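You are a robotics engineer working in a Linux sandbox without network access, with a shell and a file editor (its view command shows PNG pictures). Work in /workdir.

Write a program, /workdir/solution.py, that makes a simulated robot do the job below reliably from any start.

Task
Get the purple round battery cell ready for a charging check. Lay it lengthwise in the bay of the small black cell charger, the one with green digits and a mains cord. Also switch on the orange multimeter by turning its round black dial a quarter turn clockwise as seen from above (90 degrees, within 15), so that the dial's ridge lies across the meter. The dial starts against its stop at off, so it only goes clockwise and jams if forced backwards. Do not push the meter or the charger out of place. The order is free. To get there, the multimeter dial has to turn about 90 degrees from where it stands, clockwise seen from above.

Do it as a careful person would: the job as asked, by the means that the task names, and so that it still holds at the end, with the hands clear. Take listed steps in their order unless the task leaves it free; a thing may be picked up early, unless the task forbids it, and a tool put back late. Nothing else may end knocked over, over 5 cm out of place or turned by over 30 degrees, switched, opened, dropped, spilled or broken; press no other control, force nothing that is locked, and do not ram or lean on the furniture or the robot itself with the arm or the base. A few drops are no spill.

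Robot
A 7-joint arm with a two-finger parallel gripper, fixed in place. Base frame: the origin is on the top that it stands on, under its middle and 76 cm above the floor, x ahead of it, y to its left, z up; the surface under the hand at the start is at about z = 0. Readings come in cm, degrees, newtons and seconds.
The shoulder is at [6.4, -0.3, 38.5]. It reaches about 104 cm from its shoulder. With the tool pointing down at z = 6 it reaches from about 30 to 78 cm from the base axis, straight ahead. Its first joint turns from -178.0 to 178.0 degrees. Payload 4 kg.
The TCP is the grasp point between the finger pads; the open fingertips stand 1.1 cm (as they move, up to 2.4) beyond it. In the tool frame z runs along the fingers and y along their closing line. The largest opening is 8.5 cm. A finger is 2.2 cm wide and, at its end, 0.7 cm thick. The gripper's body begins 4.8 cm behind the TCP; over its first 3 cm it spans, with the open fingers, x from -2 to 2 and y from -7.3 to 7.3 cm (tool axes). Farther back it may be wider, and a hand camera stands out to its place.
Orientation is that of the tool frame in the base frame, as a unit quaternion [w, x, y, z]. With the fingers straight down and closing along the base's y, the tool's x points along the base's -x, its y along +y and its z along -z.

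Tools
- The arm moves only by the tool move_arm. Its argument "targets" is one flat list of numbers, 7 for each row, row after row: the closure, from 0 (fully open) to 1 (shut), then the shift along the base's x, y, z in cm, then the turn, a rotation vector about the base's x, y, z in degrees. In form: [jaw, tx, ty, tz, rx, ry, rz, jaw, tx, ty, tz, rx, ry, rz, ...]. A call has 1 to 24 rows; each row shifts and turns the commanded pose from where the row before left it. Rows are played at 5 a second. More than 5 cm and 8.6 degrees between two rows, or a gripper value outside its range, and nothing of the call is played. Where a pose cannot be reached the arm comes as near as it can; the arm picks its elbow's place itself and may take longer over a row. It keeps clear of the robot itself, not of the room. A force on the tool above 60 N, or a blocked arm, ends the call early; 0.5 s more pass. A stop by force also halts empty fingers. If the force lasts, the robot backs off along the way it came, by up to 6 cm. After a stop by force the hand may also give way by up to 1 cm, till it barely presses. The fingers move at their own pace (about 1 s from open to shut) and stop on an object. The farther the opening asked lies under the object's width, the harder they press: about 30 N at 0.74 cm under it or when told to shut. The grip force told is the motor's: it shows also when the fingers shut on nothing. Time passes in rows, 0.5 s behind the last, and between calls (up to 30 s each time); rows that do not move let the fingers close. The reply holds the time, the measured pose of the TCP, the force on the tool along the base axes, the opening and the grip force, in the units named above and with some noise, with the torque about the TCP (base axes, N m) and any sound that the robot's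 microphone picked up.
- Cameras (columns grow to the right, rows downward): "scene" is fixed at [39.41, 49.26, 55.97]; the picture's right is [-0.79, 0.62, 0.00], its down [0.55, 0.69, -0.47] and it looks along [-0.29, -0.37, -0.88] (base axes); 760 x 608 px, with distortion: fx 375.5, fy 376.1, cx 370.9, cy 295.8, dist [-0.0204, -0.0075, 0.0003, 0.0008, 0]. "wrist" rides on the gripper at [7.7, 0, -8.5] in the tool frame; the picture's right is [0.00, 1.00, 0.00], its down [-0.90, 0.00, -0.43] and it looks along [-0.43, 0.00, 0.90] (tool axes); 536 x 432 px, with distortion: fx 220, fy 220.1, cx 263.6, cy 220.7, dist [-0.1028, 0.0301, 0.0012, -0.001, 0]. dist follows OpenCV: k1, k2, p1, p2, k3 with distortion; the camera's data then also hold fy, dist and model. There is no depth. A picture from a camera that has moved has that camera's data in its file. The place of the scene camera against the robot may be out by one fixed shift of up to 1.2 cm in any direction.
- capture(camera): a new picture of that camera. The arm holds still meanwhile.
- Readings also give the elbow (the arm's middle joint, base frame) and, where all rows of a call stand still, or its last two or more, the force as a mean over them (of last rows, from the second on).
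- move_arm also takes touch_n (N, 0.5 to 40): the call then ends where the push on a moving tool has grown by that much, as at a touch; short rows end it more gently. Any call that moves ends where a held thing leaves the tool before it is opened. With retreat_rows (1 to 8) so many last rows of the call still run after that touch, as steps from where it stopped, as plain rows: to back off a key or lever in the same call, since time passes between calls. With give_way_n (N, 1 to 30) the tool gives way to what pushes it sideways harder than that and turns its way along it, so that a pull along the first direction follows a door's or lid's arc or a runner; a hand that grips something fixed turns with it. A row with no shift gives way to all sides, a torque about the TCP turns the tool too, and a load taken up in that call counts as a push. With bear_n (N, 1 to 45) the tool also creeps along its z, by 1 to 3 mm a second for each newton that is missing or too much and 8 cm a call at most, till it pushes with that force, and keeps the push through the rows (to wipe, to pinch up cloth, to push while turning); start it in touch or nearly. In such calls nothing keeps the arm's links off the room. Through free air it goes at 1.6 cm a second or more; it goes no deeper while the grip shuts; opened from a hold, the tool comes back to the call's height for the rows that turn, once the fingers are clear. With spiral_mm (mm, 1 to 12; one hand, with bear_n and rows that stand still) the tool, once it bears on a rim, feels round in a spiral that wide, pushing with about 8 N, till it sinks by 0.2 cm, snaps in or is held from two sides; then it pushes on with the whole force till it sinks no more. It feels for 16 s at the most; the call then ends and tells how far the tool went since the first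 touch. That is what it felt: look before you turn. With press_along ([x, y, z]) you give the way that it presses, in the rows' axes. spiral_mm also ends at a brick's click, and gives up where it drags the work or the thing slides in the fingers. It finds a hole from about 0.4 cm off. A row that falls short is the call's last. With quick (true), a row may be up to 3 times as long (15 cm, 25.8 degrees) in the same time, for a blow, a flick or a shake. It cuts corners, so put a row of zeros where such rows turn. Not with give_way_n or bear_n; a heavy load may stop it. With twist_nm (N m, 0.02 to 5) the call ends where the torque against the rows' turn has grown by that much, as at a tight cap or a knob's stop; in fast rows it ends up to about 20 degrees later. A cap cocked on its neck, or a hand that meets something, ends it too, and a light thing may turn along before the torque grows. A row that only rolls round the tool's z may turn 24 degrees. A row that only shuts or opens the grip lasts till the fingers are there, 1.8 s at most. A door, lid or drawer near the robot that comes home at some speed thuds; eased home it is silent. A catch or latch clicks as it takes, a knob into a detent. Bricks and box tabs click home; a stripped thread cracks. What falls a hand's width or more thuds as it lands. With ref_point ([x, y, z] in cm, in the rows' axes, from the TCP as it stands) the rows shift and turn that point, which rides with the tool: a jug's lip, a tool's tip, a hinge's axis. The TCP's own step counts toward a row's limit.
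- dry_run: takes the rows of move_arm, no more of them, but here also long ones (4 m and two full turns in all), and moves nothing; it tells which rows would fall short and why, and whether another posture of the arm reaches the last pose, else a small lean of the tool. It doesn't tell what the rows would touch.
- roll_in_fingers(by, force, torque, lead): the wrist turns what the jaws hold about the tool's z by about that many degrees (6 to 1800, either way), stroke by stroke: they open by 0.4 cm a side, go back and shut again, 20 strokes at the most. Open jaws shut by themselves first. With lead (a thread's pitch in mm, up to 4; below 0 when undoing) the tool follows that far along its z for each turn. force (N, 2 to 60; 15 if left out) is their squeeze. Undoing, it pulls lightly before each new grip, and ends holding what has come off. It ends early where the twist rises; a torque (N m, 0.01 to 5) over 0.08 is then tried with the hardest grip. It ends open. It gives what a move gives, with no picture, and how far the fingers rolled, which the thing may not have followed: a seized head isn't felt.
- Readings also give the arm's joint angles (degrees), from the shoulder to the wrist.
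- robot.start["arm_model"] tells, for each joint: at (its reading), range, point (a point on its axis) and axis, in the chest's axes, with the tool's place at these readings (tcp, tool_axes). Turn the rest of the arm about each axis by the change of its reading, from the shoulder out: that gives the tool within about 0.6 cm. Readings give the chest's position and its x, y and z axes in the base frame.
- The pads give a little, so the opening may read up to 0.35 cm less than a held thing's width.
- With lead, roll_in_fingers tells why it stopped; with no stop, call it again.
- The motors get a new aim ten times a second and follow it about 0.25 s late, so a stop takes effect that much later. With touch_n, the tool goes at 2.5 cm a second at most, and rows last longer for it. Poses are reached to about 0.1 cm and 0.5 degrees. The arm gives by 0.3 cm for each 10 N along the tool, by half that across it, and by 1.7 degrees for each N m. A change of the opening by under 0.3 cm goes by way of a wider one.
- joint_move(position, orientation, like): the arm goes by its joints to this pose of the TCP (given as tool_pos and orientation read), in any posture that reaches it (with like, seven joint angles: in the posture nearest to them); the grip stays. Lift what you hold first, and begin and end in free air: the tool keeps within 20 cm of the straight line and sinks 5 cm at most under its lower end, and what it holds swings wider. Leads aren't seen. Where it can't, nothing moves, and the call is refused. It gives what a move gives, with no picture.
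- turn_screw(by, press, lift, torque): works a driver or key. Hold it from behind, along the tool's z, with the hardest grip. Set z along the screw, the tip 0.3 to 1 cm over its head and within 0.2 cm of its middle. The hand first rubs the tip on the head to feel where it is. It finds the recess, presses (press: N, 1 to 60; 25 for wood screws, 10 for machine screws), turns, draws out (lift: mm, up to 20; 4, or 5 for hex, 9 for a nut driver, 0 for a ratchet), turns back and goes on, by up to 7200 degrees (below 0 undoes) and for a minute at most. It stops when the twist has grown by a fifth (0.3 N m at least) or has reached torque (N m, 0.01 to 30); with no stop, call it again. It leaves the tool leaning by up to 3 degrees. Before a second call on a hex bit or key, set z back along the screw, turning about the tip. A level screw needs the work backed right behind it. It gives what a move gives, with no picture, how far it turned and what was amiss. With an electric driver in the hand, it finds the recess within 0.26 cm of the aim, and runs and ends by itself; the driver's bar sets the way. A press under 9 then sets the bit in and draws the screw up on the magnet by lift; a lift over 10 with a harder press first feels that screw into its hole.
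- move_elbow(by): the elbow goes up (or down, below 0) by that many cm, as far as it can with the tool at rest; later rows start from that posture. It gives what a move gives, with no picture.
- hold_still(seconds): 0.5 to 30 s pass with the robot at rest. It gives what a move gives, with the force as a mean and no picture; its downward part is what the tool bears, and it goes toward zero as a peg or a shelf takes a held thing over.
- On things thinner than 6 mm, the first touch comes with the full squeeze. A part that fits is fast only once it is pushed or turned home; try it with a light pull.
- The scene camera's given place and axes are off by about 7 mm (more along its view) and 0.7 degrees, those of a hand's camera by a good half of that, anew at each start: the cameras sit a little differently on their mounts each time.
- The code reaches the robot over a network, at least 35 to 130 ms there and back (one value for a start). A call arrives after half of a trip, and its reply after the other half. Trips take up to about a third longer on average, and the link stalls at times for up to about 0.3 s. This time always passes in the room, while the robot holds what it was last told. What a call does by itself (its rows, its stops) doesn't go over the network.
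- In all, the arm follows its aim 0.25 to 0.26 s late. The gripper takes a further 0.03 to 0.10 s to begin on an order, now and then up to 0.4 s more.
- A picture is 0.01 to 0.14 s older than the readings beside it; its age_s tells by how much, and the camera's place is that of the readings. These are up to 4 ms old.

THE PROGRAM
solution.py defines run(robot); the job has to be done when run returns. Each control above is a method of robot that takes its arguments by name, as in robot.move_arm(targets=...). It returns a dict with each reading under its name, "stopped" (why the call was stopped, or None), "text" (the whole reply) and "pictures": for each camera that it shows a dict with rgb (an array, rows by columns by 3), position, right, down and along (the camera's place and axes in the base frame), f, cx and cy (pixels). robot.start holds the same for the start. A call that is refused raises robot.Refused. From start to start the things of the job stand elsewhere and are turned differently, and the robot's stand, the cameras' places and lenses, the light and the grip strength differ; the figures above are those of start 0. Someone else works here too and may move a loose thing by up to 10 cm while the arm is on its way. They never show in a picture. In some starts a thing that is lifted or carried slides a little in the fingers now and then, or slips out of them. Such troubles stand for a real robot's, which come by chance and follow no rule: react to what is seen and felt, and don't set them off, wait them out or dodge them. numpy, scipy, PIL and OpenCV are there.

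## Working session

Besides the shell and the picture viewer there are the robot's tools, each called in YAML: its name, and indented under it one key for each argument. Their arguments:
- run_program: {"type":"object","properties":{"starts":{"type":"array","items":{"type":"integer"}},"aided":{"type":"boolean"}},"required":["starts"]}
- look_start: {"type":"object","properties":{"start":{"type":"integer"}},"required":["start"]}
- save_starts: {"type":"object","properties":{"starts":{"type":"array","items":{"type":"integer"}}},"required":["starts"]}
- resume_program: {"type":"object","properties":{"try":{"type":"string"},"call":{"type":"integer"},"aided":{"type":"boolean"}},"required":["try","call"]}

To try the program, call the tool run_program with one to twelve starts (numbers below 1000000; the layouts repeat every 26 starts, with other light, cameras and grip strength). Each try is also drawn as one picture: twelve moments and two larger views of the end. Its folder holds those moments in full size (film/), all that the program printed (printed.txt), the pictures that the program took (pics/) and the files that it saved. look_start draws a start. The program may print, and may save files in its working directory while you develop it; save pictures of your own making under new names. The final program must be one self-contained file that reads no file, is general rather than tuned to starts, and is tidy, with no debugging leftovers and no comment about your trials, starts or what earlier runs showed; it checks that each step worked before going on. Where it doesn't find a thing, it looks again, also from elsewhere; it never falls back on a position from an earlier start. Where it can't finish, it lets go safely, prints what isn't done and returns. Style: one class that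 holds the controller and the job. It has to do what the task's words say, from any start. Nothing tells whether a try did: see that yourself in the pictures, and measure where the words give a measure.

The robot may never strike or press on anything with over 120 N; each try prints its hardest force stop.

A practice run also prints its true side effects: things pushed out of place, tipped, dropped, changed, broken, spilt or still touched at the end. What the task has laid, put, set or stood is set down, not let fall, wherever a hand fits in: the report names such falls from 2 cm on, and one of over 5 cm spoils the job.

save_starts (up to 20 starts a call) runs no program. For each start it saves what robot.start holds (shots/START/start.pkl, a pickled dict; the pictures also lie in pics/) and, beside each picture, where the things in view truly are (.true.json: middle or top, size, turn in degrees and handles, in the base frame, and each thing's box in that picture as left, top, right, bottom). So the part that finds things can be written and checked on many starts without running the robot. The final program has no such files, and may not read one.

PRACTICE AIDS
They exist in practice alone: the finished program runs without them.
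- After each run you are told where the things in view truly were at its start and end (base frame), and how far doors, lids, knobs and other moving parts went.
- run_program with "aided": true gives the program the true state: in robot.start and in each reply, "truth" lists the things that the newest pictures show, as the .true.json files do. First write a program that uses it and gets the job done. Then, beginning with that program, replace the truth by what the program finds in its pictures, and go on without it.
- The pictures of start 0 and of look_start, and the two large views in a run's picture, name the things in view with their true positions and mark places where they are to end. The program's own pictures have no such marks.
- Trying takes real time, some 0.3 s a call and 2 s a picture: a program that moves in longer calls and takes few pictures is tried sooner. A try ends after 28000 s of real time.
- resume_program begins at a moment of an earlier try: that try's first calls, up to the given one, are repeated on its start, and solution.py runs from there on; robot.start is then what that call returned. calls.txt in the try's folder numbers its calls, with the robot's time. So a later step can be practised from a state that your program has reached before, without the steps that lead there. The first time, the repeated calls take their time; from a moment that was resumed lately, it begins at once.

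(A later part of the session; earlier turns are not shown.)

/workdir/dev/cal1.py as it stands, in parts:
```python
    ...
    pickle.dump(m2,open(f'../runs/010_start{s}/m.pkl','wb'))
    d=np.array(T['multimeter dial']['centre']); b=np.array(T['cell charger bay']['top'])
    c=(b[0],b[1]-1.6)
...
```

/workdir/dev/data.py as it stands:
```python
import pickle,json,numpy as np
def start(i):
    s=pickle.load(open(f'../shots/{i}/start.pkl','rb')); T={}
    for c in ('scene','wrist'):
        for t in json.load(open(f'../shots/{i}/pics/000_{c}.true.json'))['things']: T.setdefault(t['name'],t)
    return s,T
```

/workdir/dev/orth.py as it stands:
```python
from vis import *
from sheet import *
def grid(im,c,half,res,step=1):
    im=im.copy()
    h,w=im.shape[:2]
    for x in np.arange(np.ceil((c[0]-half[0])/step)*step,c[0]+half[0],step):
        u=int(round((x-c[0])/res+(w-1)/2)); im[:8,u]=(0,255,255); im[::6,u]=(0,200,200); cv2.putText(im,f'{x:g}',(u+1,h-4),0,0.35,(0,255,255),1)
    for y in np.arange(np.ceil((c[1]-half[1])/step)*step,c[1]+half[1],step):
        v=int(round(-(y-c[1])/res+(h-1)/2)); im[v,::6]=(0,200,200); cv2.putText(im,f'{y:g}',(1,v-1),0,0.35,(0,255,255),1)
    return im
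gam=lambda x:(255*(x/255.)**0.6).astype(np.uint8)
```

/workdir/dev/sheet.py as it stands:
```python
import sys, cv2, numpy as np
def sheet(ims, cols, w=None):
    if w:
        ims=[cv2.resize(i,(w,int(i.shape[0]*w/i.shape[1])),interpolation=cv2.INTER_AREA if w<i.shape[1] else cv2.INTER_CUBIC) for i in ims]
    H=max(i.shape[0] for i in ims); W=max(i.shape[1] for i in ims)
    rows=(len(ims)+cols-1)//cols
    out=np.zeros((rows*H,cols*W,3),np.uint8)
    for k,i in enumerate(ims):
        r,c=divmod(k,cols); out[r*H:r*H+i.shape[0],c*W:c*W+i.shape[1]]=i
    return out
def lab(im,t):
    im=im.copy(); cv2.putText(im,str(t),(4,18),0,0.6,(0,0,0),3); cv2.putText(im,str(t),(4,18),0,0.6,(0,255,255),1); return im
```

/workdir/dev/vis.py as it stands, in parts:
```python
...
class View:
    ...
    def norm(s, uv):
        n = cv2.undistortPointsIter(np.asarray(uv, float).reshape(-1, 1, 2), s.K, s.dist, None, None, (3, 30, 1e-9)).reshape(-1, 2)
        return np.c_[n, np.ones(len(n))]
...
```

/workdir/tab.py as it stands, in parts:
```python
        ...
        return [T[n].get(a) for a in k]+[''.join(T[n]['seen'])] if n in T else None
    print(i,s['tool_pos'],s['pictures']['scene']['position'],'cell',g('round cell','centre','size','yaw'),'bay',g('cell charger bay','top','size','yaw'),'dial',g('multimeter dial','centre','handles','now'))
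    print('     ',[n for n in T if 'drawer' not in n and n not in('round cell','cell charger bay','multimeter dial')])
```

View /workdir/dev/s1.png

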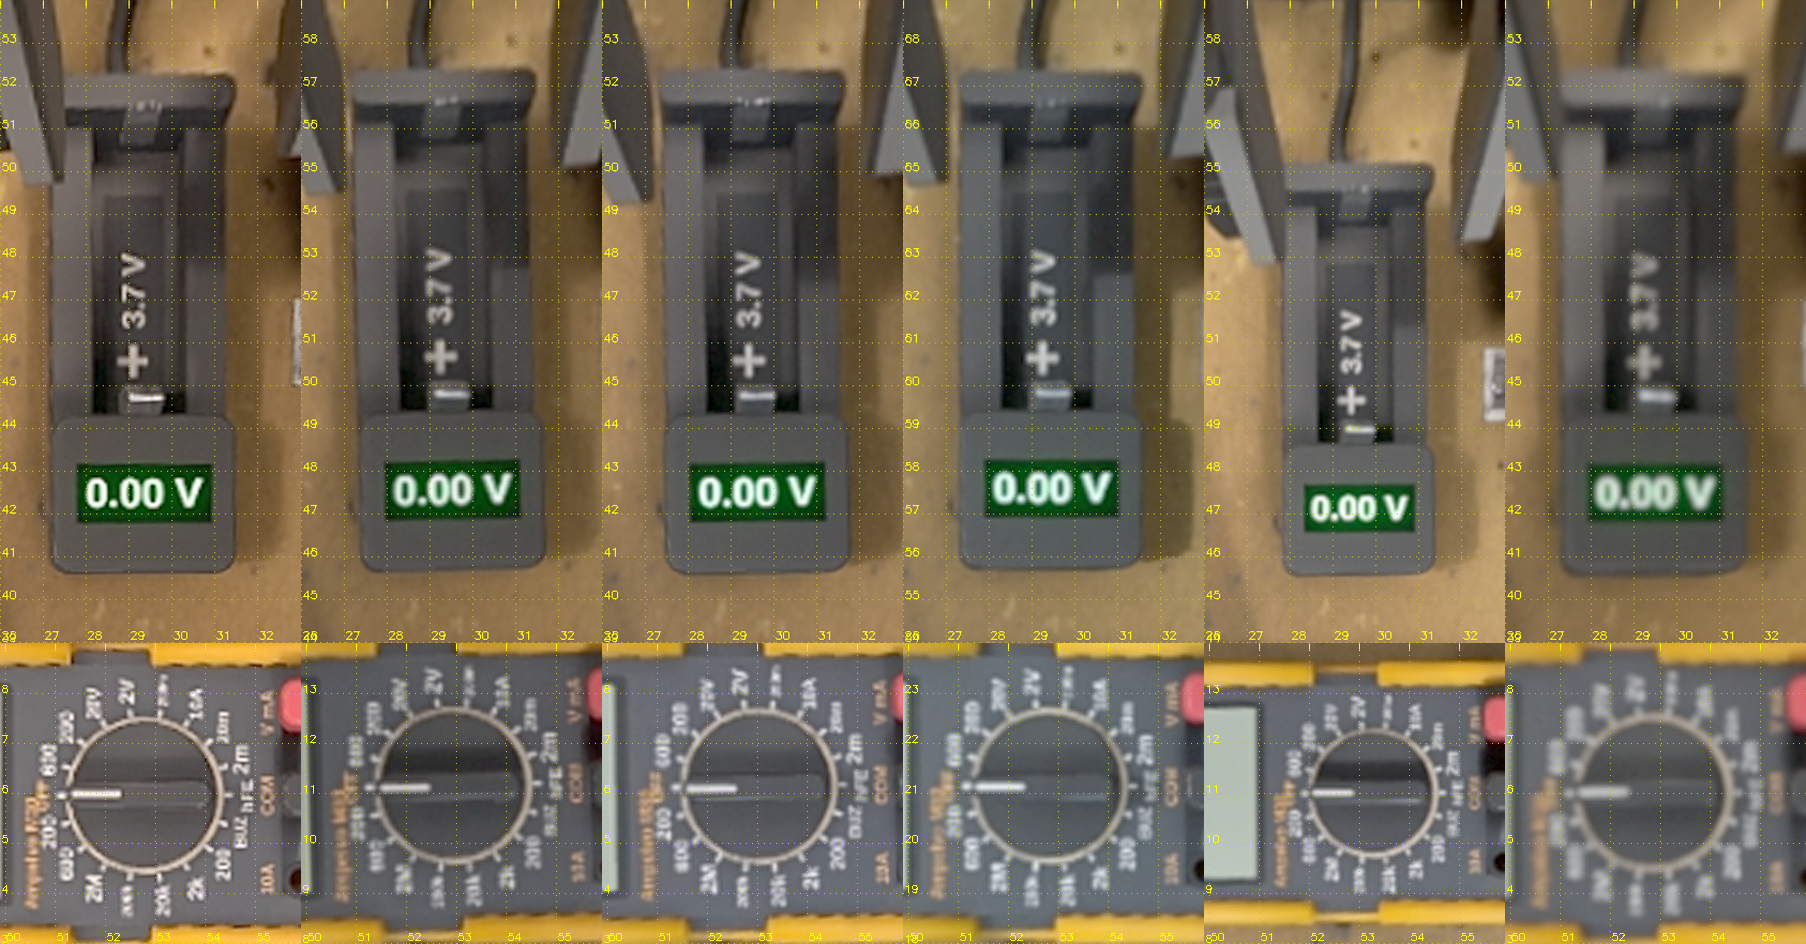

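```bash
cd /workdir/dev; cat > p_cam.py <<'EOF'
    # ------------------------------------------------------------------ camera

    def view_of(self, picture):
        """A picture with its camera's data and its colours on a log scale."""
        rgb = np.asarray(picture['rgb'])[..., :3].astype(np.float32)
        axes = np.array([picture['right'], picture['down'], picture['along']], float).T
        lens = [[picture['f'], 0, picture['cx']], [0, picture.get('fy', picture['f']), picture['cy']], [0, 0, 1]]
        return SimpleNamespace(rgb=rgb, log=np.log(np.maximum(rgb, 0) + 6), lens=np.array(lens, float),
                               dist=np.array(picture.get('dist', np.zeros(5)), float),
                               place=np.array(picture['position'], float), axes=Rotation.from_matrix(axes).as_matrix())

    def camera(self, view):
        """Place and axes of the hand camera, corrected for how it sits on its mount."""
        turn = Rotation.from_rotvec(self.mount[3:], degrees=True).as_matrix()
        return view.place + view.axes @ self.mount[:3], view.axes @ turn

    def project(self, view, points):
        place, axes = self.camera(view)
        local = (np.asarray(points, float) - place) @ axes
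        depth = np.maximum(local[..., 2], 1e-3)
        x, y = local[..., 0] / depth, local[..., 1] / depth
        r2 = np.minimum(x * x + y * y, 9)
        k1, k2, p1, p2, k3 = view.dist
        gain = 1 + r2 * (k1 + r2 * (k2 + r2 * k3))
        u = x * gain + 2 * p1 * x * y + p2 * (r2 + 2 * x * x)
        v = y * gain + 2 * p2 * x * y + p1 * (r2 + 2 * y * y)
        return np.stack([u, v], -1) * view.lens.diagonal()[:2] + view.lens[:2, 2]

    def on_level(self, view, pixels, height):
        """Where the rays through these pixels meet a level plane."""
        place, axes = self.camera(view)
        flat = cv2.undistortPointsIter(np.asarray(pixels, float).reshape(-1, 1, 2), view.lens, view.dist,
                                       None, None, (3, 20, 1e-8)).reshape(-1, 2)
        rays = np.c_[flat, np.ones(len(flat))] @ axes.T
        return place + rays * ((height - place[2]) / rays[:, 2])[:, None]

    def sample(self, view, image, points):
        """The image's values at points in the room, and whether each is in plain sight."""
        pixels = self.project(view, points).astype(np.float32)
        grid = np.clip(pixels, -10, 2000).reshape(-1, pixels.shape[-2], 2)
        values = cv2.remap(image, grid, None, cv2.INTER_LINEAR, borderMode=cv2.BORDER_REPLICATE)
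        rows, columns = image.shape[:2]
        u, v = pixels[..., 0], pixels[..., 1]
        seen = (u > 1) & (u < columns - 2) & (v > 1) & (v < ABOVE_FINGERS * rows)
        return values.reshape(pixels.shape[:-1] + image.shape[2:]), seen

    @staticmethod
    def grid(centre, half, height, step, heading=0.0):
        """A level grid of points; its columns run along the heading."""
        along, across = np.meshgrid(*(np.arange(-round(h / step), round(h / step) + 1) * step for h in half))
        return np.stack([along, across, 0 * along], -1) @ spin(heading).T + [centre[0], centre[1], height]

    def bench_matches(self, a, b, reach):
        """Pixels of two views that show the same specks of the bench top."""
        step, patch, slack = 0.1, 13, round(reach / 0.1)
        points = self.grid((a.place + b.place) / 2, (22, 22), 0, step)
        textures, usable = [], True
        for view in (a, b):
            colour, seen = self.sample(view, view.log, points)
            warmth = cv2.GaussianBlur(colour[..., 0] - colour[..., 2], (0, 0), 3)
            usable = usable & seen & (abs(warmth - np.median(warmth[seen])) < 0.4)
            grey = colour.mean(-1)
            textures.append(cv2.GaussianBlur(grey, (0, 0), 1.2) - cv2.GaussianBlur(grey, (0, 0), 5))
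        mask = cv2.erode(usable.astype(np.uint8), np.ones((2 * patch + 1,) * 2))
        edge = patch + slack
        mask[:edge] = mask[-edge:] = mask[:, :edge] = mask[:, -edge:] = 0
        specks = cv2.goodFeaturesToTrack(textures[0], 150, 0.01, 10, mask=mask, blockSize=11)
        pairs = []
        for x, y in [] if specks is None else specks.reshape(-1, 2).astype(int):
            fit = cv2.matchTemplate(textures[1][y - edge:y + edge + 1, x - edge:x + edge + 1],
                                    textures[0][y - patch:y + patch + 1, x - patch:x + patch + 1],
                                    cv2.TM_CCOEFF_NORMED)
            _, best, _, (i, j) = cv2.minMaxLoc(fit)
            if best > 0.8 and 0 < i < 2 * slack and 0 < j < 2 * slack:
                shift = [peak(fit[j], i) - slack, peak(fit[:, i], j) - slack, 0]
                pairs.append([points[y, x], points[y, x] + step * np.array(shift)])
        pairs = np.reshape(pairs, (-1, 2, 3))
        return self.project(a, pairs[:, 0]), self.project(b, pairs[:, 1])

    def calibrate(self, views):
        """Find the camera's seat on the hand that makes all views agree on the bench top."""
        def misfit(mount):
            self.mount = mount
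            gaps = [(self.on_level(a, in_a, 0) - self.on_level(b, in_b, 0))[:, :2].ravel()
                    for a, b, in_a, in_b in matches]
            return np.r_[np.concatenate(gaps) / 0.03, mount / 0.4]

        for reach in (2.5, 0.8):
            matches = [(a, b, *self.bench_matches(a, b, reach)) for a, b in combinations(views, 2)]
            matches = [match for match in matches if len(match[2]) >= 4]
            if len(matches) < 3:
                return False
            for scale in (8, 1):
                self.mount = least_squares(misfit, self.mount, loss='cauchy', f_scale=scale).x
        self.dbg = [len(m[2]) for m in matches], np.median(abs(misfit(self.mount)))
        return np.median(abs(misfit(self.mount))) < 2 and abs(self.mount).max() < 1.8

EOF
cat > p_head.py <<'EOF'
from itertools import combinations
from types import SimpleNamespace

import cv2
import numpy as np
from scipy.optimize import least_squares, minimize
from scipy.spatial.transform import Rotation

ABOVE_FINGERS = 0.58

def spin(degrees):
    return Rotation.from_euler('z', degrees, degrees=True).as_matrix()

def peak(values, i):
    """The place of the maximum at index i, between the samples."""
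    before, at, after = values[i - 1:i + 2]
    return i + 0.5 * (before - after) / min(before - 2 * at + after, -1e-9)

class Job:
    def __init__(self): self.mount=np.zeros(6)
EOF
cat > cal2.py <<'EOF'
import pickle,time
exec(open('p_head.py').read()+open('p_cam.py').read())
np.set_printoptions(suppress=True)
for s in (4,5,8,12,16,28):
    D=pickle.load(open(f'../runs/010_start{s}/log.pkl','rb')); L=D['log']; T=D['truth']
    print(s)
    for sub in ([2,3,4],[0,2,3,4],[0,1,2,3,4],[0,2,4],[0,2,3,4,5,6,7,8]):
        j=Job(); V=[j.view_of(L[i]) for i in sub]; t=time.time()
        ok=j.calibrate(V)
        print('  ',ok,j.mount.round(2),round(time.time()-t,1),getattr(j,'dbg',None) if len(sub)<6 else '')
        if sub==[0,2,3,4]: pickle.dump(j.mount,open(f'../runs/010_start{s}/m.pkl','wb'))
EOF
python cal2.py
```

```text
4
   True [ 0.48 -0.17  0.57 -0.01 -0.19  0.41] 0.7 ([117, 23, 25], np.float64(0.2574326205228831))
   True [ 0.47 -0.15  0.53  0.01 -0.07  0.18] 1.2 ([93, 90, 66, 121, 23, 20], np.float64(0.40163927870865795))
   True [ 0.47 -0.16  0.49 -0.04 -0.01 -0.03] 1.8 ([144, 95, 93, 73, 104, 96, 38, 120, 25, 21], np.float64(0.5318741495271636))
   True [ 0.47 -0.19  0.51 -0.06 -0.01  0.06] 0.5 ([96, 73, 23], np.float64(0.35758108229990704))
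   True [ 0.46 -0.15  0.52  0.   -0.04  0.1 ] 5.2 
5
   True [-0.3   0.16 -0.09 -0.35  0.55 -0.91] 0.4 ([128, 46, 42], np.float64(0.3723655865331299))
   True [-0.39  0.16 -0.19 -0.42  0.76 -0.96] 1.0 ([87, 96, 106, 130, 49, 46], np.float64(0.5416369858364689))
   True [-0.31  0.23 -0.15 -0.24  0.23  0.03] 1.5 ([143, 90, 91, 105, 142, 137, 64, 131, 53, 39], np.float64(0.9109080747133902))
   True [-0.3   0.24 -0.16 -0.32  0.38 -0.31] 0.5 ([93, 100, 50], np.float64(0.3732747073947588))
   True [-0.31  0.2  -0.15 -0.29  0.24  0.01] 4.0 
8
   True [-0.55 -0.18  0.74 -0.15 -0.05 -0.12] 0.6 ([126, 36, 32], np.float64(0.7209133188181246))
   True [-0.68 -0.19  0.6  -0.27  0.36 -0.38] 1.5 ([109, 105, 84, 126, 37, 34], np.float64(1.066080471926793))
   True [-0.58 -0.09  0.59 -0.04 -0.1   0.19] 2.1 ([145, 95, 104, 89, 117, 109, 56, 125, 39, 35], np.float64(1.0065786629676647))
   True [-0.55 -0.06  0.65 -0.02 -0.06  0.28] 0.6 ([94, 86, 39], np.float64(0.363089780855456))
   True [-0.61 -0.11  0.66 -0.04 -0.    0.13] 5.1 
12
   True [-0.26 -0.34  0.29 -0.11 -0.07 -0.34] 0.6 ([123, 41, 35], np.float64(0.22297408514102557))
   True [-0.34 -0.32  0.31 -0.06  0.1  -0.28] 1.2 ([116, 96, 64, 123, 42, 35], np.float64(0.46706411312674356))
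   True [-0.31 -0.34  0.29 -0.13 -0.06 -0.06] 1.5 ([136, 113, 98, 67, 119, 117, 59, 122, 39, 34], np.float64(0.6272885153937757))
   True [-0.31 -0.33  0.28 -0.13 -0.01 -0.1 ] 0.4 ([112, 70, 38], np.float64(0.3346183940580024))
   True [-0.33 -0.32  0.26 -0.1   0.05 -0.2 ] 3.5 
16
   True [ 0.06 -0.17 -0.03 -0.02 -0.27 -0.19] 0.4 ([130, 51, 37], np.float64(0.3485479092286248))
   True [ 0.04 -0.18 -0.11 -0.08 -0.19 -0.28] 0.8 ([93, 79, 85, 122, 47, 37], np.float64(0.4501854052121483))
   True [ 0.06 -0.16 -0.14 -0.07 -0.23 -0.26] 1.6 ([147, 98, 78, 91, 127, 138, 73, 126, 48, 41], np.float64(0.5135605133877046))
   True [ 0.08 -0.16 -0.12 -0.07 -0.3  -0.12] 0.4 ([92, 86, 51], np.float64(0.35743468730350025))
   True [ 0.04 -0.17 -0.15 -0.1  -0.18 -0.34] 3.2 
28
   True [ 0.21 -0.55  0.31 -0.13 -0.18  0.54] 0.4 ([118, 37, 29], np.float64(0.2884765152778357))
   True [ 0.12 -0.51  0.24 -0.05  0.14  0.22] 0.9 ([57, 59, 81, 117, 35, 32], np.float64(0.7327334466604126))
   True [ 0.13 -0.51  0.2  -0.1   0.17  0.05] 1.5 ([146, 59, 61, 82, 105, 108, 43, 117, 37, 33], np.float64(0.7526196281244069))
   True [ 0.12 -0.55  0.23 -0.13  0.24  0.1 ] 0.5 ([60, 74, 40], np.float64(0.46828037614693824))
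   True [ 0.14 -0.54  0.24 -0.12  0.18  0.02] 3.9 
```

```bash
cd /workdir/dev; cat > st.py <<'EOF'
from data import *
from sheet import *
ims=[]
for i in range(40):
    s,T=start(i)
    if i<26: print(i,np.round(s['tool_pos'],1),np.round(s['orientation'],2),np.round(s['joint angles']).astype(int),T.get('cell charger bay',{}).get('top'))
    if i<20: ims.append(lab(s['pictures']['wrist']['rgb'][:,:,::-1].copy(),i))
cv2.imwrite('s1.png',sheet(ims,5,340))
EOF
python st.py
```

```text
0 [32.5 39.2 37. ] [0. 0. 1. 0.] [ 52  24  -6  82   2  74 122] [29.5, 58.1, 1.0]
1 [38.4 34.3 31.1] [0. 0. 1. 0.] [ 41  27  -8  89   4  64 130] [29.5, 53.1, 1.0]
2 [55.4 -9.5 33.6] [ 0. -0.  1.  0.] [  18   35   50   82  -27   76 -146] [29.5, 48.1, 1.0]
3 [45.8 -8.5 37.1] [ 0. -0.  1.  0.] [  20   18   43   96  -13   71 -154] [29.5, 53.1, 1.0]
4 [ 52.8 -13.   29.8] [ 0. -0.  1.  0.] [  14   35   48   89  -27   68 -140] [29.5, 48.1, 1.0]
5 [21.8 49.8 29.4] [0. 0. 1. 0.] [ 73  34   1  80  -1  66 108] [29.5, 53.1, 1.0]
6 [28.5 36.1 38.5] [0. 0. 1. 0.] [ 55  17  -4  90   1  73 121] [29.5, 53.1, 1.0]
7 [14.5 40.6 37.5] [0. 0. 1. 0.] [ 74  17  -6  93   2  71 100] [29.5, 58.1, 1.0]
8 [44.  33.6 30.9] [0. 0. 1. 0.] [ 35  32 -11  82   6  67 134] [29.5, 48.1, 1.0]
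9 [41.6 33.6 35.6] [0. 0. 1. 0.] [ 38  27  -8  81   4  72 134] [29.5, 53.1, 1.0]
10 [54.1  4.9 32.3] [0. 0. 1. 0.] [-26  39 -55  84  32  74 147] [29.5, 48.1, 1.0]
11 [54.1  5.  32.4] [0. 0. 1. 0.] [-26  38 -55  84  32  74 147] [29.5, 53.1, 1.0]
12 [41.8 24.8 31.9] [0. 0. 1. 0.] [ 16  24 -26  95  12  63 135] [29.5, 63.1, 1.0]
13 [25.8 34.8 37. ] [0. 0. 1. 0.] [ 56  15  -5  96   1  69 118] [29.5, 53.1, 1.0]
14 [53.7 -8.1 32. ] [ 0. -0.  1.  0.] [  21   34   52   87  -28   72 -146] [29.5, 58.1, 1.0]
15 [15.1 45.1 34.8] [ 0. -0.  1.  0.] [74 24 -6 88  3 69 99] [29.5, 53.1, 1.0]
16 [33.7 34.  33.6] [0. 0. 1. 0.] [ 45  22  -8  93   3  65 126] [29.5, 53.1, 1.0]
17 [45.8 13.  33.2] [0. 0. 1. 0.] [-15  26 -48  96  21  67 142] [29.5, 58.1, 1.0]
18 [54.3  0.9 28.6] [0. 0. 1. 0.] [-34  46 -65  88  43  74 143] [29.5, 53.1, 1.0]
19 [28.5 36.1 34.4] [0. 0. 1. 0.] [ 54  19  -5  95   2  66 121] [29.5, 48.1, 1.0]
20 [48.1 -4.2 35.9] [ 0. -0.  1.  0.] [  28   22   48   95  -17   71 -157] [29.5, 53.1, 1.0]
21 [25.4 44.9 34.9] [0. 0. 1. 0.] [ 63  27  -5  82   2  71 111] [29.5, 58.1, 1.0]
22 [28.  43.1 31. ] [0. 0. 1. 0.] [ 58  29  -7  87   4  65 114] [29.5, 53.1, 1.0]
23 [41.1 35.6 32.2] [0. 0. 1. 0.] [ 38  30 -12  82   6  68 130] [29.5, 53.1, 1.0]
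24 [33.9 33.4 33.2] [0. 0. 1. 0.] [ 44  22  -8  94   3  64 127] [29.5, 53.1, 1.0]
25 [49.8 21.8 35. ] [0. 0. 1. 0.] [  6  31 -33  81  17  73 140] [29.5, 53.1, 1.0]
```

View /workdir/dev/s1.png

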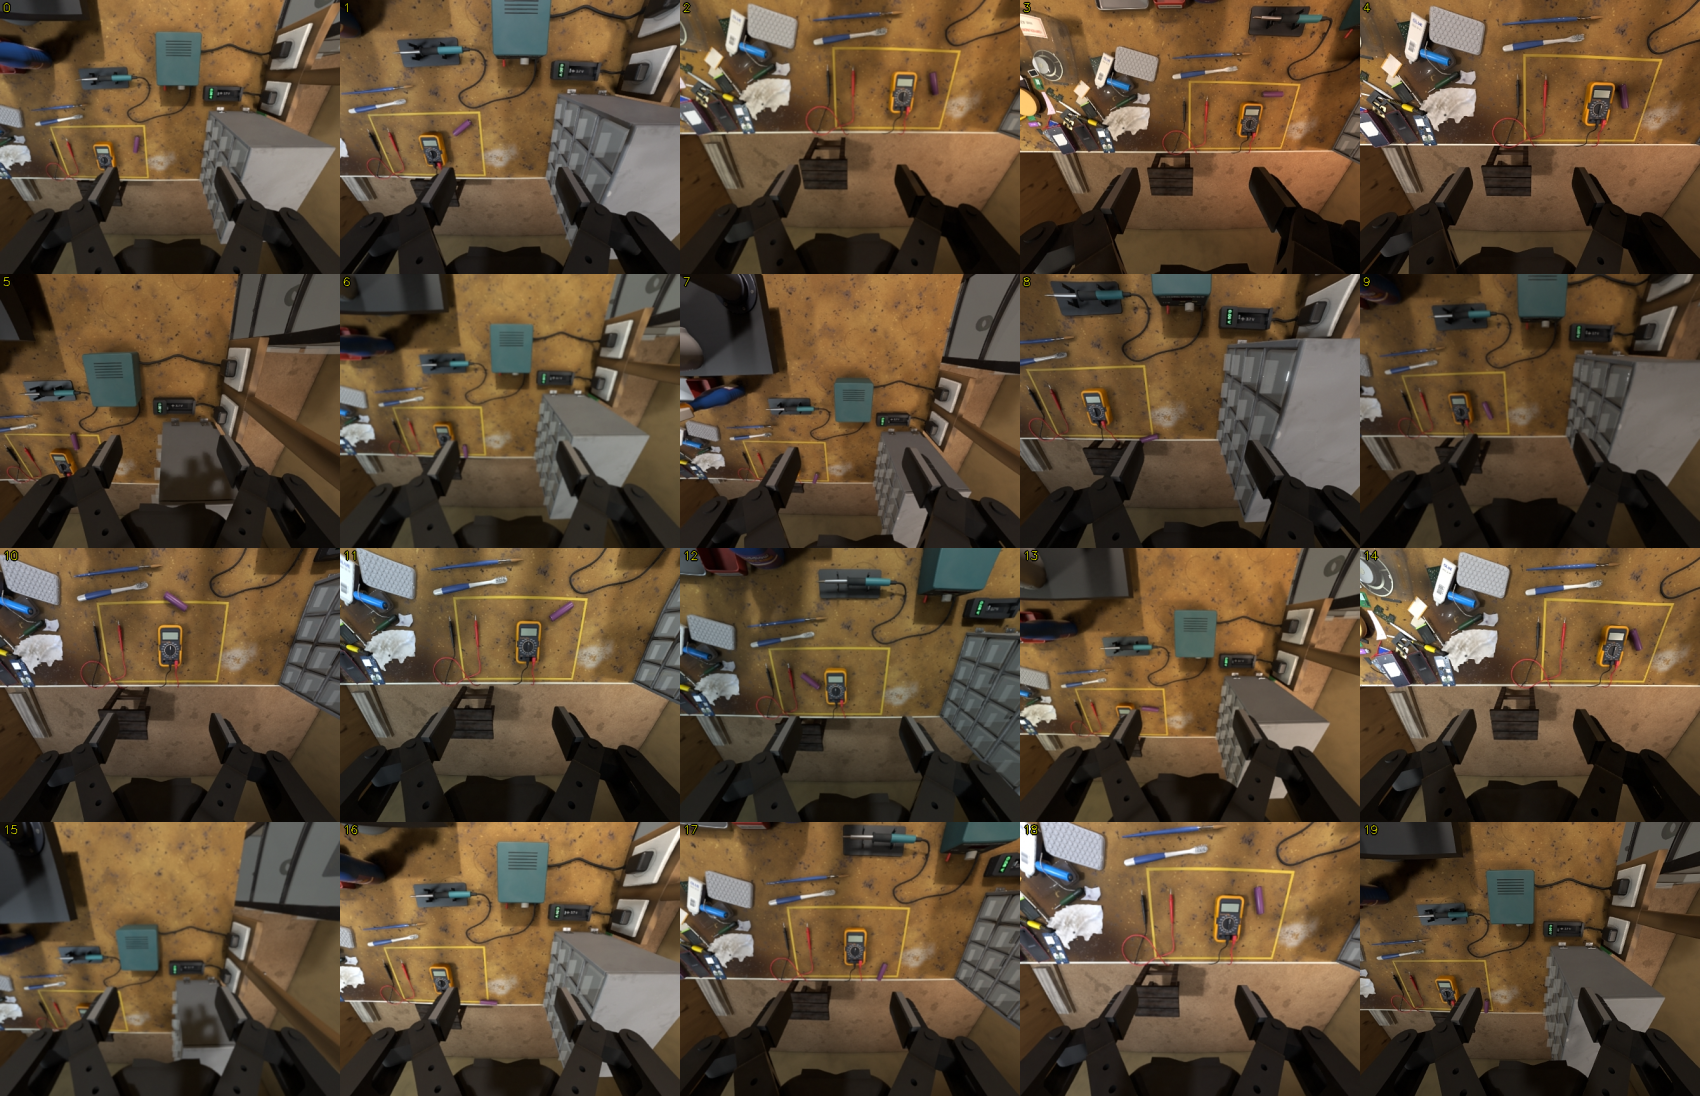

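```bash
cd /workdir/dev; cat > p_head.py <<'EOF'
from itertools import combinations
from types import SimpleNamespace

import cv2
import numpy as np
from scipy.optimize import least_squares, minimize
from scipy.spatial.transform import Rotation

ABOVE_FINGERS = 0.58
CELL_LENGTH, CELL_RADIUS = 6.6, 0.88
METER_TOP = 2.6
CHARGER_TOP = 2.6

def spin(degrees):
    return Rotation.from_euler('z', degrees, degrees=True).as_matrix()

def peak(values, i):
    """The place of the maximum at index i, between the samples."""
    before, at, after = values[i - 1:i + 2]
    return i + 0.5 * (before - after) / min(before - 2 * at + after, -1e-9)

def ramp(values, low, high):
    """0 at low and 1 at high, with a straight slope between."""
    return np.clip((values - low) / (high - low), 0, 1)

def patch(x0, x1, y0, y1, z=0.0):
    """Points that fill a level rectangle."""
    x, y = np.meshgrid(np.linspace(x0, x1, int(abs(x1 - x0) / 0.2) + 1), np.linspace(y0, y1, int(abs(y1 - y0) / 0.2) + 1))
    return np.c_[x.ravel(), y.ravel(), np.full(x.size, z)]

def frame(x0, x1, y0, y1, z=0.0):
    """Points along the sides of a level rectangle."""
    return np.vstack([patch(x0, x1, y0, y0, z), patch(x0, x1, y1, y1, z), patch(x0, x0, y0, y1, z), patch(x1, x1, y0, y1, z)])

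class Job:
    def __init__(self): self.mount=np.zeros(6); self.bench=None
EOF
cat > p_find.py <<'EOF'
    def bench_colour(self, view):
        """Red and blue against green on the bench top, which is the reference for all hues."""
        colour = view.log[:int(ABOVE_FINGERS * len(view.log))].reshape(-1, 3)
        hue = colour[:, [0, 2]] - colour[:, [1]]
        warmth = hue[:, 0] - hue[:, 1]
        return np.median(hue[warmth > np.median(warmth)], axis=0)

    def hues(self, view):
        """Maps, each from 0 to 1, of the colours that tell the things apart."""
        log = cv2.GaussianBlur(view.log, (0, 0), 0.7)
        red = log[..., 0] - log[..., 1] - float(self.bench[0])
        blue = log[..., 2] - log[..., 1] - float(self.bench[1])
        warmth = red - blue
        return SimpleNamespace(
            light=log.mean(-1), warmth=warmth,
            orange=ramp(warmth, 0.1, 0.6) * ramp(blue, 0.0, -0.3),
            grey=ramp(warmth, -0.25, -0.6),
            green=ramp(np.minimum(-0.3 - red, 0.55 - blue), 0.05, 0.3),
            purple=ramp(red + 0.55 * blue, 0.1, 0.45) * ramp(warmth, 0.15, -0.2))

    def search(self, view, parts, height, centre, reach, step=0.25):
        """Best place and heading of a pattern, given as (map, points) pairs, and its score up to 1."""
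        points = self.grid(centre, (reach + 10, reach + 10), height, step)
        maps = [np.where(seen, values, 0).astype(np.float32)
                for values, seen in (self.sample(view, image, points) for image, _ in parts)]
        inside = np.linalg.norm(points[..., :2] - np.asarray(centre)[:2], axis=-1) <= reach
        size = round(max(np.linalg.norm(shape, axis=1).max() for _, shape in parts) / step) + 1
        best = SimpleNamespace(score=-1.0)
        for heading in range(0, 360, 6):
            score = inside.astype(np.float32)
            for values, (_, shape) in zip(maps, parts):
                x, y, _ = np.round(shape @ spin(heading).T / step).astype(int).T + size
                kernel = np.zeros((2 * size + 1,) * 2, np.float32)
                np.add.at(kernel, (y, x), 1 / len(shape))
                score *= cv2.filter2D(values, -1, kernel, borderType=cv2.BORDER_CONSTANT)
            if score.max() > best.score:
                at = np.unravel_index(score.argmax(), score.shape)
                best = SimpleNamespace(score=float(score.max()), place=points[at], heading=float(heading))
        return best

    def spot_meter(self, view, centre, reach):
        """The meter: its dial's middle, and the heading from there to its display."""
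        hue = self.hues(view)
        contrast = hue.light - cv2.blur(hue.light, (41, 41))
        parts = [(hue.orange, frame(-4.4, 6.2, -2.9, 2.9)),
                 (hue.grey * ramp(contrast, 0.5, 0.0), patch(-2.0, 2.0, -2.0, 2.0)),
                 (hue.grey * ramp(contrast, -0.2, 0.2), patch(3.2, 4.4, -1.6, 1.6))]
        return self.search(view, parts, METER_TOP, centre, reach)

    def spot_charger(self, view, centre, reach):
        """The charger: its display's middle, and the heading from there along the bay."""
        hue = self.hues(view)
        beside = np.vstack([patch(-1.5, 7, side, side) for side in (-3.0, 3.0)] + [patch(-2.8, -2.8, -2, 2)])
        parts = [(hue.green, patch(-0.4, 0.4, -1.3, 1.3)),
                 (hue.grey * (1 - hue.green), patch(1.2, 8.0, -1.8, 1.8)),
                 (1 - 0.7 * hue.grey, beside)]
        return self.search(view, parts, CHARGER_TOP, centre, reach)

    def spot_cell(self, view, centre, reach, height=CELL_RADIUS):
        """The cell: its middle and the heading of its axis."""
        hue = self.hues(view)
        parts = [(hue.purple, patch(-3.0, 3.0, -0.6, 0.6)),
                 (1 - hue.purple, frame(-3.9, 3.9, -1.5, 1.5)),
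                 (1 - hue.purple, np.vstack([patch(end, end, -0.6, 0.6) for end in (-4.3, 4.3)]))]
        return self.search(view, parts, height, centre, reach)

EOF
cat > t_find.py <<'EOF'
import pickle,time,sys
from data import *
exec(open('p_head.py').read()+open('p_cam.py').read()+open('p_find.py').read())
np.set_printoptions(suppress=True)
def rep(j,v,T):
    j.bench=j.bench_colour(v); out=f'{j.bench.round(2)} '
    for f,name,key,off,hd in ((j.spot_meter,'multimeter dial','centre',(0,0),180),(j.spot_charger,'cell charger bay','top',(0,-5.55),90),(j.spot_cell,'round cell','centre',(0,0),None)):
        r=f(v,v.place,45)
        if name in T:
            p=np.array(T[name][key])+[*off,0]; e=np.linalg.norm((r.place-p)[:2]); h=T[name].get('yaw') if hd is None else hd
            dh=(r.heading-h+180)%360-180 if hd is not None else (r.heading-h+90)%180-90
            vis=j.sample(v,v.log,p[None,None])[1].all()
            out+=f'| {r.score:.2f} '+(f'e{e:4.1f} {dh:4.0f}' if e<3 else f'XX{"!" if vis else " "}{r.place[0]:3.0f},{r.place[1]:3.0f}')
        else: out+=f'| {r.score:.2f} -- {r.place[0]:3.0f},{r.place[1]:3.0f}'
    return out
for i in range(40):
    s,T=start(i); j=Job(); v=j.view_of(s['pictures']['wrist']); t=time.time()
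    print(i,rep(j,v,T),round(time.time()-t,1))
for s in (4,5,8,12,16,28):
    D=pickle.load(open(f'../runs/010_start{s}/log.pkl','rb')); T=dict(D['truth']); T['round cell']=start(s)[1].get('round cell',T['round cell'])
    j=Job(); print(s,rep(j,j.view_of(D['log'][0]),T))
EOF
python t_find.py
```

```text
0 [ 0.29 -0.52] | 0.16 e 0.1    6| 1.00 e 0.5    0| 0.99 e 0.8    1 5.4
1 [ 0.28 -0.48] | 0.34 e 0.2    0| 0.95 e 0.2    0| 0.99 e 0.5   -1 5.6
2 [ 0.35 -0.62] | 0.47 e 0.0    0| 0.30 XX  47,-33| 0.99 e 0.3    3 5.6
3 [ 0.41 -0.63] | 0.52 e 1.3    0| 0.30 XX  46,-29| 1.00 e 1.6   -2 5.7
4 [ 0.37 -0.59] | 0.58 e 0.2    0| 0.32 XX  35,-40| 0.99 e 0.0    0 6.0
5 [ 0.32 -0.56] | 0.01 XX  26, 37| 0.73 e 0.6    6| 0.21 XX   4, 18 5.5
6 [ 0.26 -0.54] | 0.04 XX   6, 14| 0.94 e 0.1    6| 0.47 XX  21, -4 5.4
7 [ 0.34 -0.55] | 0.03 XX   9, 10| 0.98 e 0.7    0| 0.32 XX  15, -4 5.4
8 [ 0.3  -0.51] | 0.46 e 0.4    0| 0.98 e 0.9    0| 0.21 XX  26, 32 5.2
9 [ 0.32 -0.56] | 0.44 e 0.5    0| 0.96 e 0.3    0| 0.99 e 0.2    2 5.3
10 [ 0.29 -0.49] | 0.51 e 0.6    0| 0.34 XX  47,-33| 0.99 e 0.7    1 5.2
11 [ 0.24 -0.5 ] | 0.59 e 0.7    0| 0.35 XX  46,-28| 1.00 e 0.8    0 5.6
12 [ 0.23 -0.52] | 0.53 e 0.4    0| 0.88 e 0.8   -6| 0.99 e 0.5    0 6.1
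13 [ 0.34 -0.6 ] | 0.03 XX  42, 65| 0.94 e 0.4    0| 0.40 XX  21, -4 5.5
14 [ 0.3  -0.53] | 0.55 e 0.6    0| 0.32 XX  35,-30| 1.00 e 0.3    0 5.5
15 [ 0.26 -0.51] | 0.03 XX   9,  7| 0.97 e 0.4    6| 0.06 XX  18,  1 5.7
16 [ 0.29 -0.53] | 0.11 e 0.7   -6| 0.83 e 0.3    0| 0.39 XX  20, -5 5.7
17 [ 0.31 -0.54] | 0.50 e 0.7    0| 0.35 e 0.6 -180| 0.76 e 0.6   -4 5.5
18 [ 0.28 -0.49] | 0.59 e 0.3    0| 0.31 XX  47,-28| 0.99 e 0.2    1 5.8
19 [ 0.32 -0.55] | 0.03 XX   9, 13| 0.98 e 0.3    0| 0.45 XX  21, -9 5.6
20 [ 0.32 -0.59] | 0.60 e 0.1    0| 0.25 XX  46,-28| 0.99 e 0.2   -5 5.4
21 [ 0.37 -0.61] | 0.02 XX  41, 74| 0.93 e 0.3    0| 0.44 XX  21,  0 5.7
22 [ 0.32 -0.57] | 0.02 XX  30, 66| 0.94 e 0.5    6| 0.39 XX  11, 11 5.6
23 [ 0.31 -0.54] | 0.43 e 0.3    0| 0.95 e 0.5    0| 0.92 e 0.3   -3 6.5
24 [ 0.26 -0.48] | 0.14 e 1.5    6| 0.88 e 0.5    0| 0.99 e 0.7    0 5.6
25 [ 0.3  -0.58] | 0.47 e 0.4    0| 0.94 e 0.4   -6| 0.99 e 0.5   -2 5.3
26 [ 0.31 -0.56] | 0.44 e 0.2    0| 0.31 XX! 47,-22| 0.99 e 0.2    1 5.3
27 [ 0.27 -0.5 ] | 0.57 e 0.4    0| 0.24 XX  46,-41| 0.98 e 0.7   -1 5.3
28 [ 0.29 -0.55] | 0.02 XX   7,  1| 0.99 e 0.5    0| 0.04 XX  11, 78 5.3
29 [ 0.25 -0.51] | 0.03 XX   9, 12| 0.85 e 0.4    0| 1.00 e 0.2   -2 5.4
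30 [ 0.27 -0.56] | 0.45 e 0.3    0| 0.88 e 0.7   -6| 0.99 e 0.4    0 5.3
31 [ 0.35 -0.51] | 0.55 e 0.6    0| 0.31 XX! 46,-28| 0.99 e 0.6   -2 5.3
32 [ 0.25 -0.54] | 0.01 XX  40, 66| 0.99 e 0.7    6| 0.26 XX   7, 18 5.2
33 [ 0.28 -0.58] | 0.46 e 0.4    0| 0.28 XX  46,-23| 0.99 e 0.3    1 5.2
34 [ 0.34 -0.6 ] | 0.03 XX   6,  7| 0.45 e 0.5    0| 0.04 XX   3, 17 5.3
35 [ 0.31 -0.58] | 0.56 e 0.4    0| 0.35 e 0.3 -174| 1.00 e 0.3    2 5.2
36 [ 0.25 -0.45] | 0.43 e 0.5    0| 0.99 e 0.2    0| 0.99 e 0.9    1 5.9
37 [ 0.29 -0.53] | 0.02 XX  32, 66| 0.99 e 0.5    0| 0.24 XX  18, -4 5.4
38 [ 0.33 -0.54] | 0.01 XX  19, 77| 0.51 e 1.1    6| 0.42 XX  16, -0 5.3
39 [ 0.25 -0.47] | 0.55 e 0.7    0| 0.41 XX  40,-54| 0.99 e 0.7    1 5.4
4 [ 0.37 -0.57] | 0.49 e 0.5    0| 0.86 e 0.5   -6| 0.99 e 0.3    0
5 [ 0.3  -0.54] | 0.52 e 0.3    0| 0.84 e 0.9   -6| 0.99 e 0.4    4
8 [ 0.29 -0.5 ] | 0.51 e 0.6    0| 0.84 e 0.4   -6| 1.00 e 0.5    1
12 [ 0.22 -0.5 ] | 0.55 e 0.3    0| 0.29 XX! 47,-19| 1.00 e 0.4    0
16 [ 0.26 -0.51] | 0.49 e 0.2    0| 0.83 e 0.5   -6| 1.00 e 0.2    3
28 [ 0.28 -0.54] | 0.52 e 0.6    0| 0.84 e 0.6   -6| 0.99 e 0.5   -3
```

```bash
cd /workdir/dev; cat > v1.py <<'EOF'
import pickle
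from sheet import *
from orth import gam
ims=[]
L=pickle.load(open('../runs/008_start0/log.pkl','rb'))['log']
print([(i,l['tag'],l['p'].round(1).tolist()) for i,l in enumerate(L)])
for i in (5,6,7,8,9,11): 
    ims.append(lab(cv2.resize(gam(L[i]['rgb'])[60:360,190:340,::-1],None,fx=2,fy=2,interpolation=cv2.INTER_CUBIC),L[i]['tag']))
for k in (6,8):
  for s in (4,5,8,12,16,28):
    L=pickle.load(open(f'../runs/010_start{s}/log.pkl','rb'))['log']
    ims.append(lab(cv2.resize(gam(L[k]['rgb'])[180:255,232:307,::-1],None,fx=4,fy=4,interpolation=cv2.INTER_CUBIC),f'{s} {k}'))
cv2.imwrite('s1.png',np.vstack([sheet(ims[:6],6),sheet(ims[6:],6)]))
EOF
python v1.py
```

```text
[(0, 'c1', [48.0, 21.1, 13.9]), (1, 'c2', [47.8, 27.9, 14.1]), (2, 'c3', [48.0, 18.0, 20.2]), (3, 'cell10', [47.4, 28.2, 9.8]), (4, 'cell4', [47.4, 28.2, 5.4]), (5, 'cellgrip', [47.4, 28.2, 2.9]), (6, 'cellheld', [47.4, 28.3, 6.9]), (7, 'carry', [28.0, 48.1, 12.1]), (8, 'above', [29.3, 58.1, 8.0]), (9, 'above', [29.0, 58.1, 6.0]), (10, 'sc', [29.0, 58.1, 6.0]), (11, 'down', [29.1, 58.2, 4.5]), (12, 'open', [29.1, 58.2, 4.5]), (13, 'up', [28.4, 58.2, 8.5])]
```

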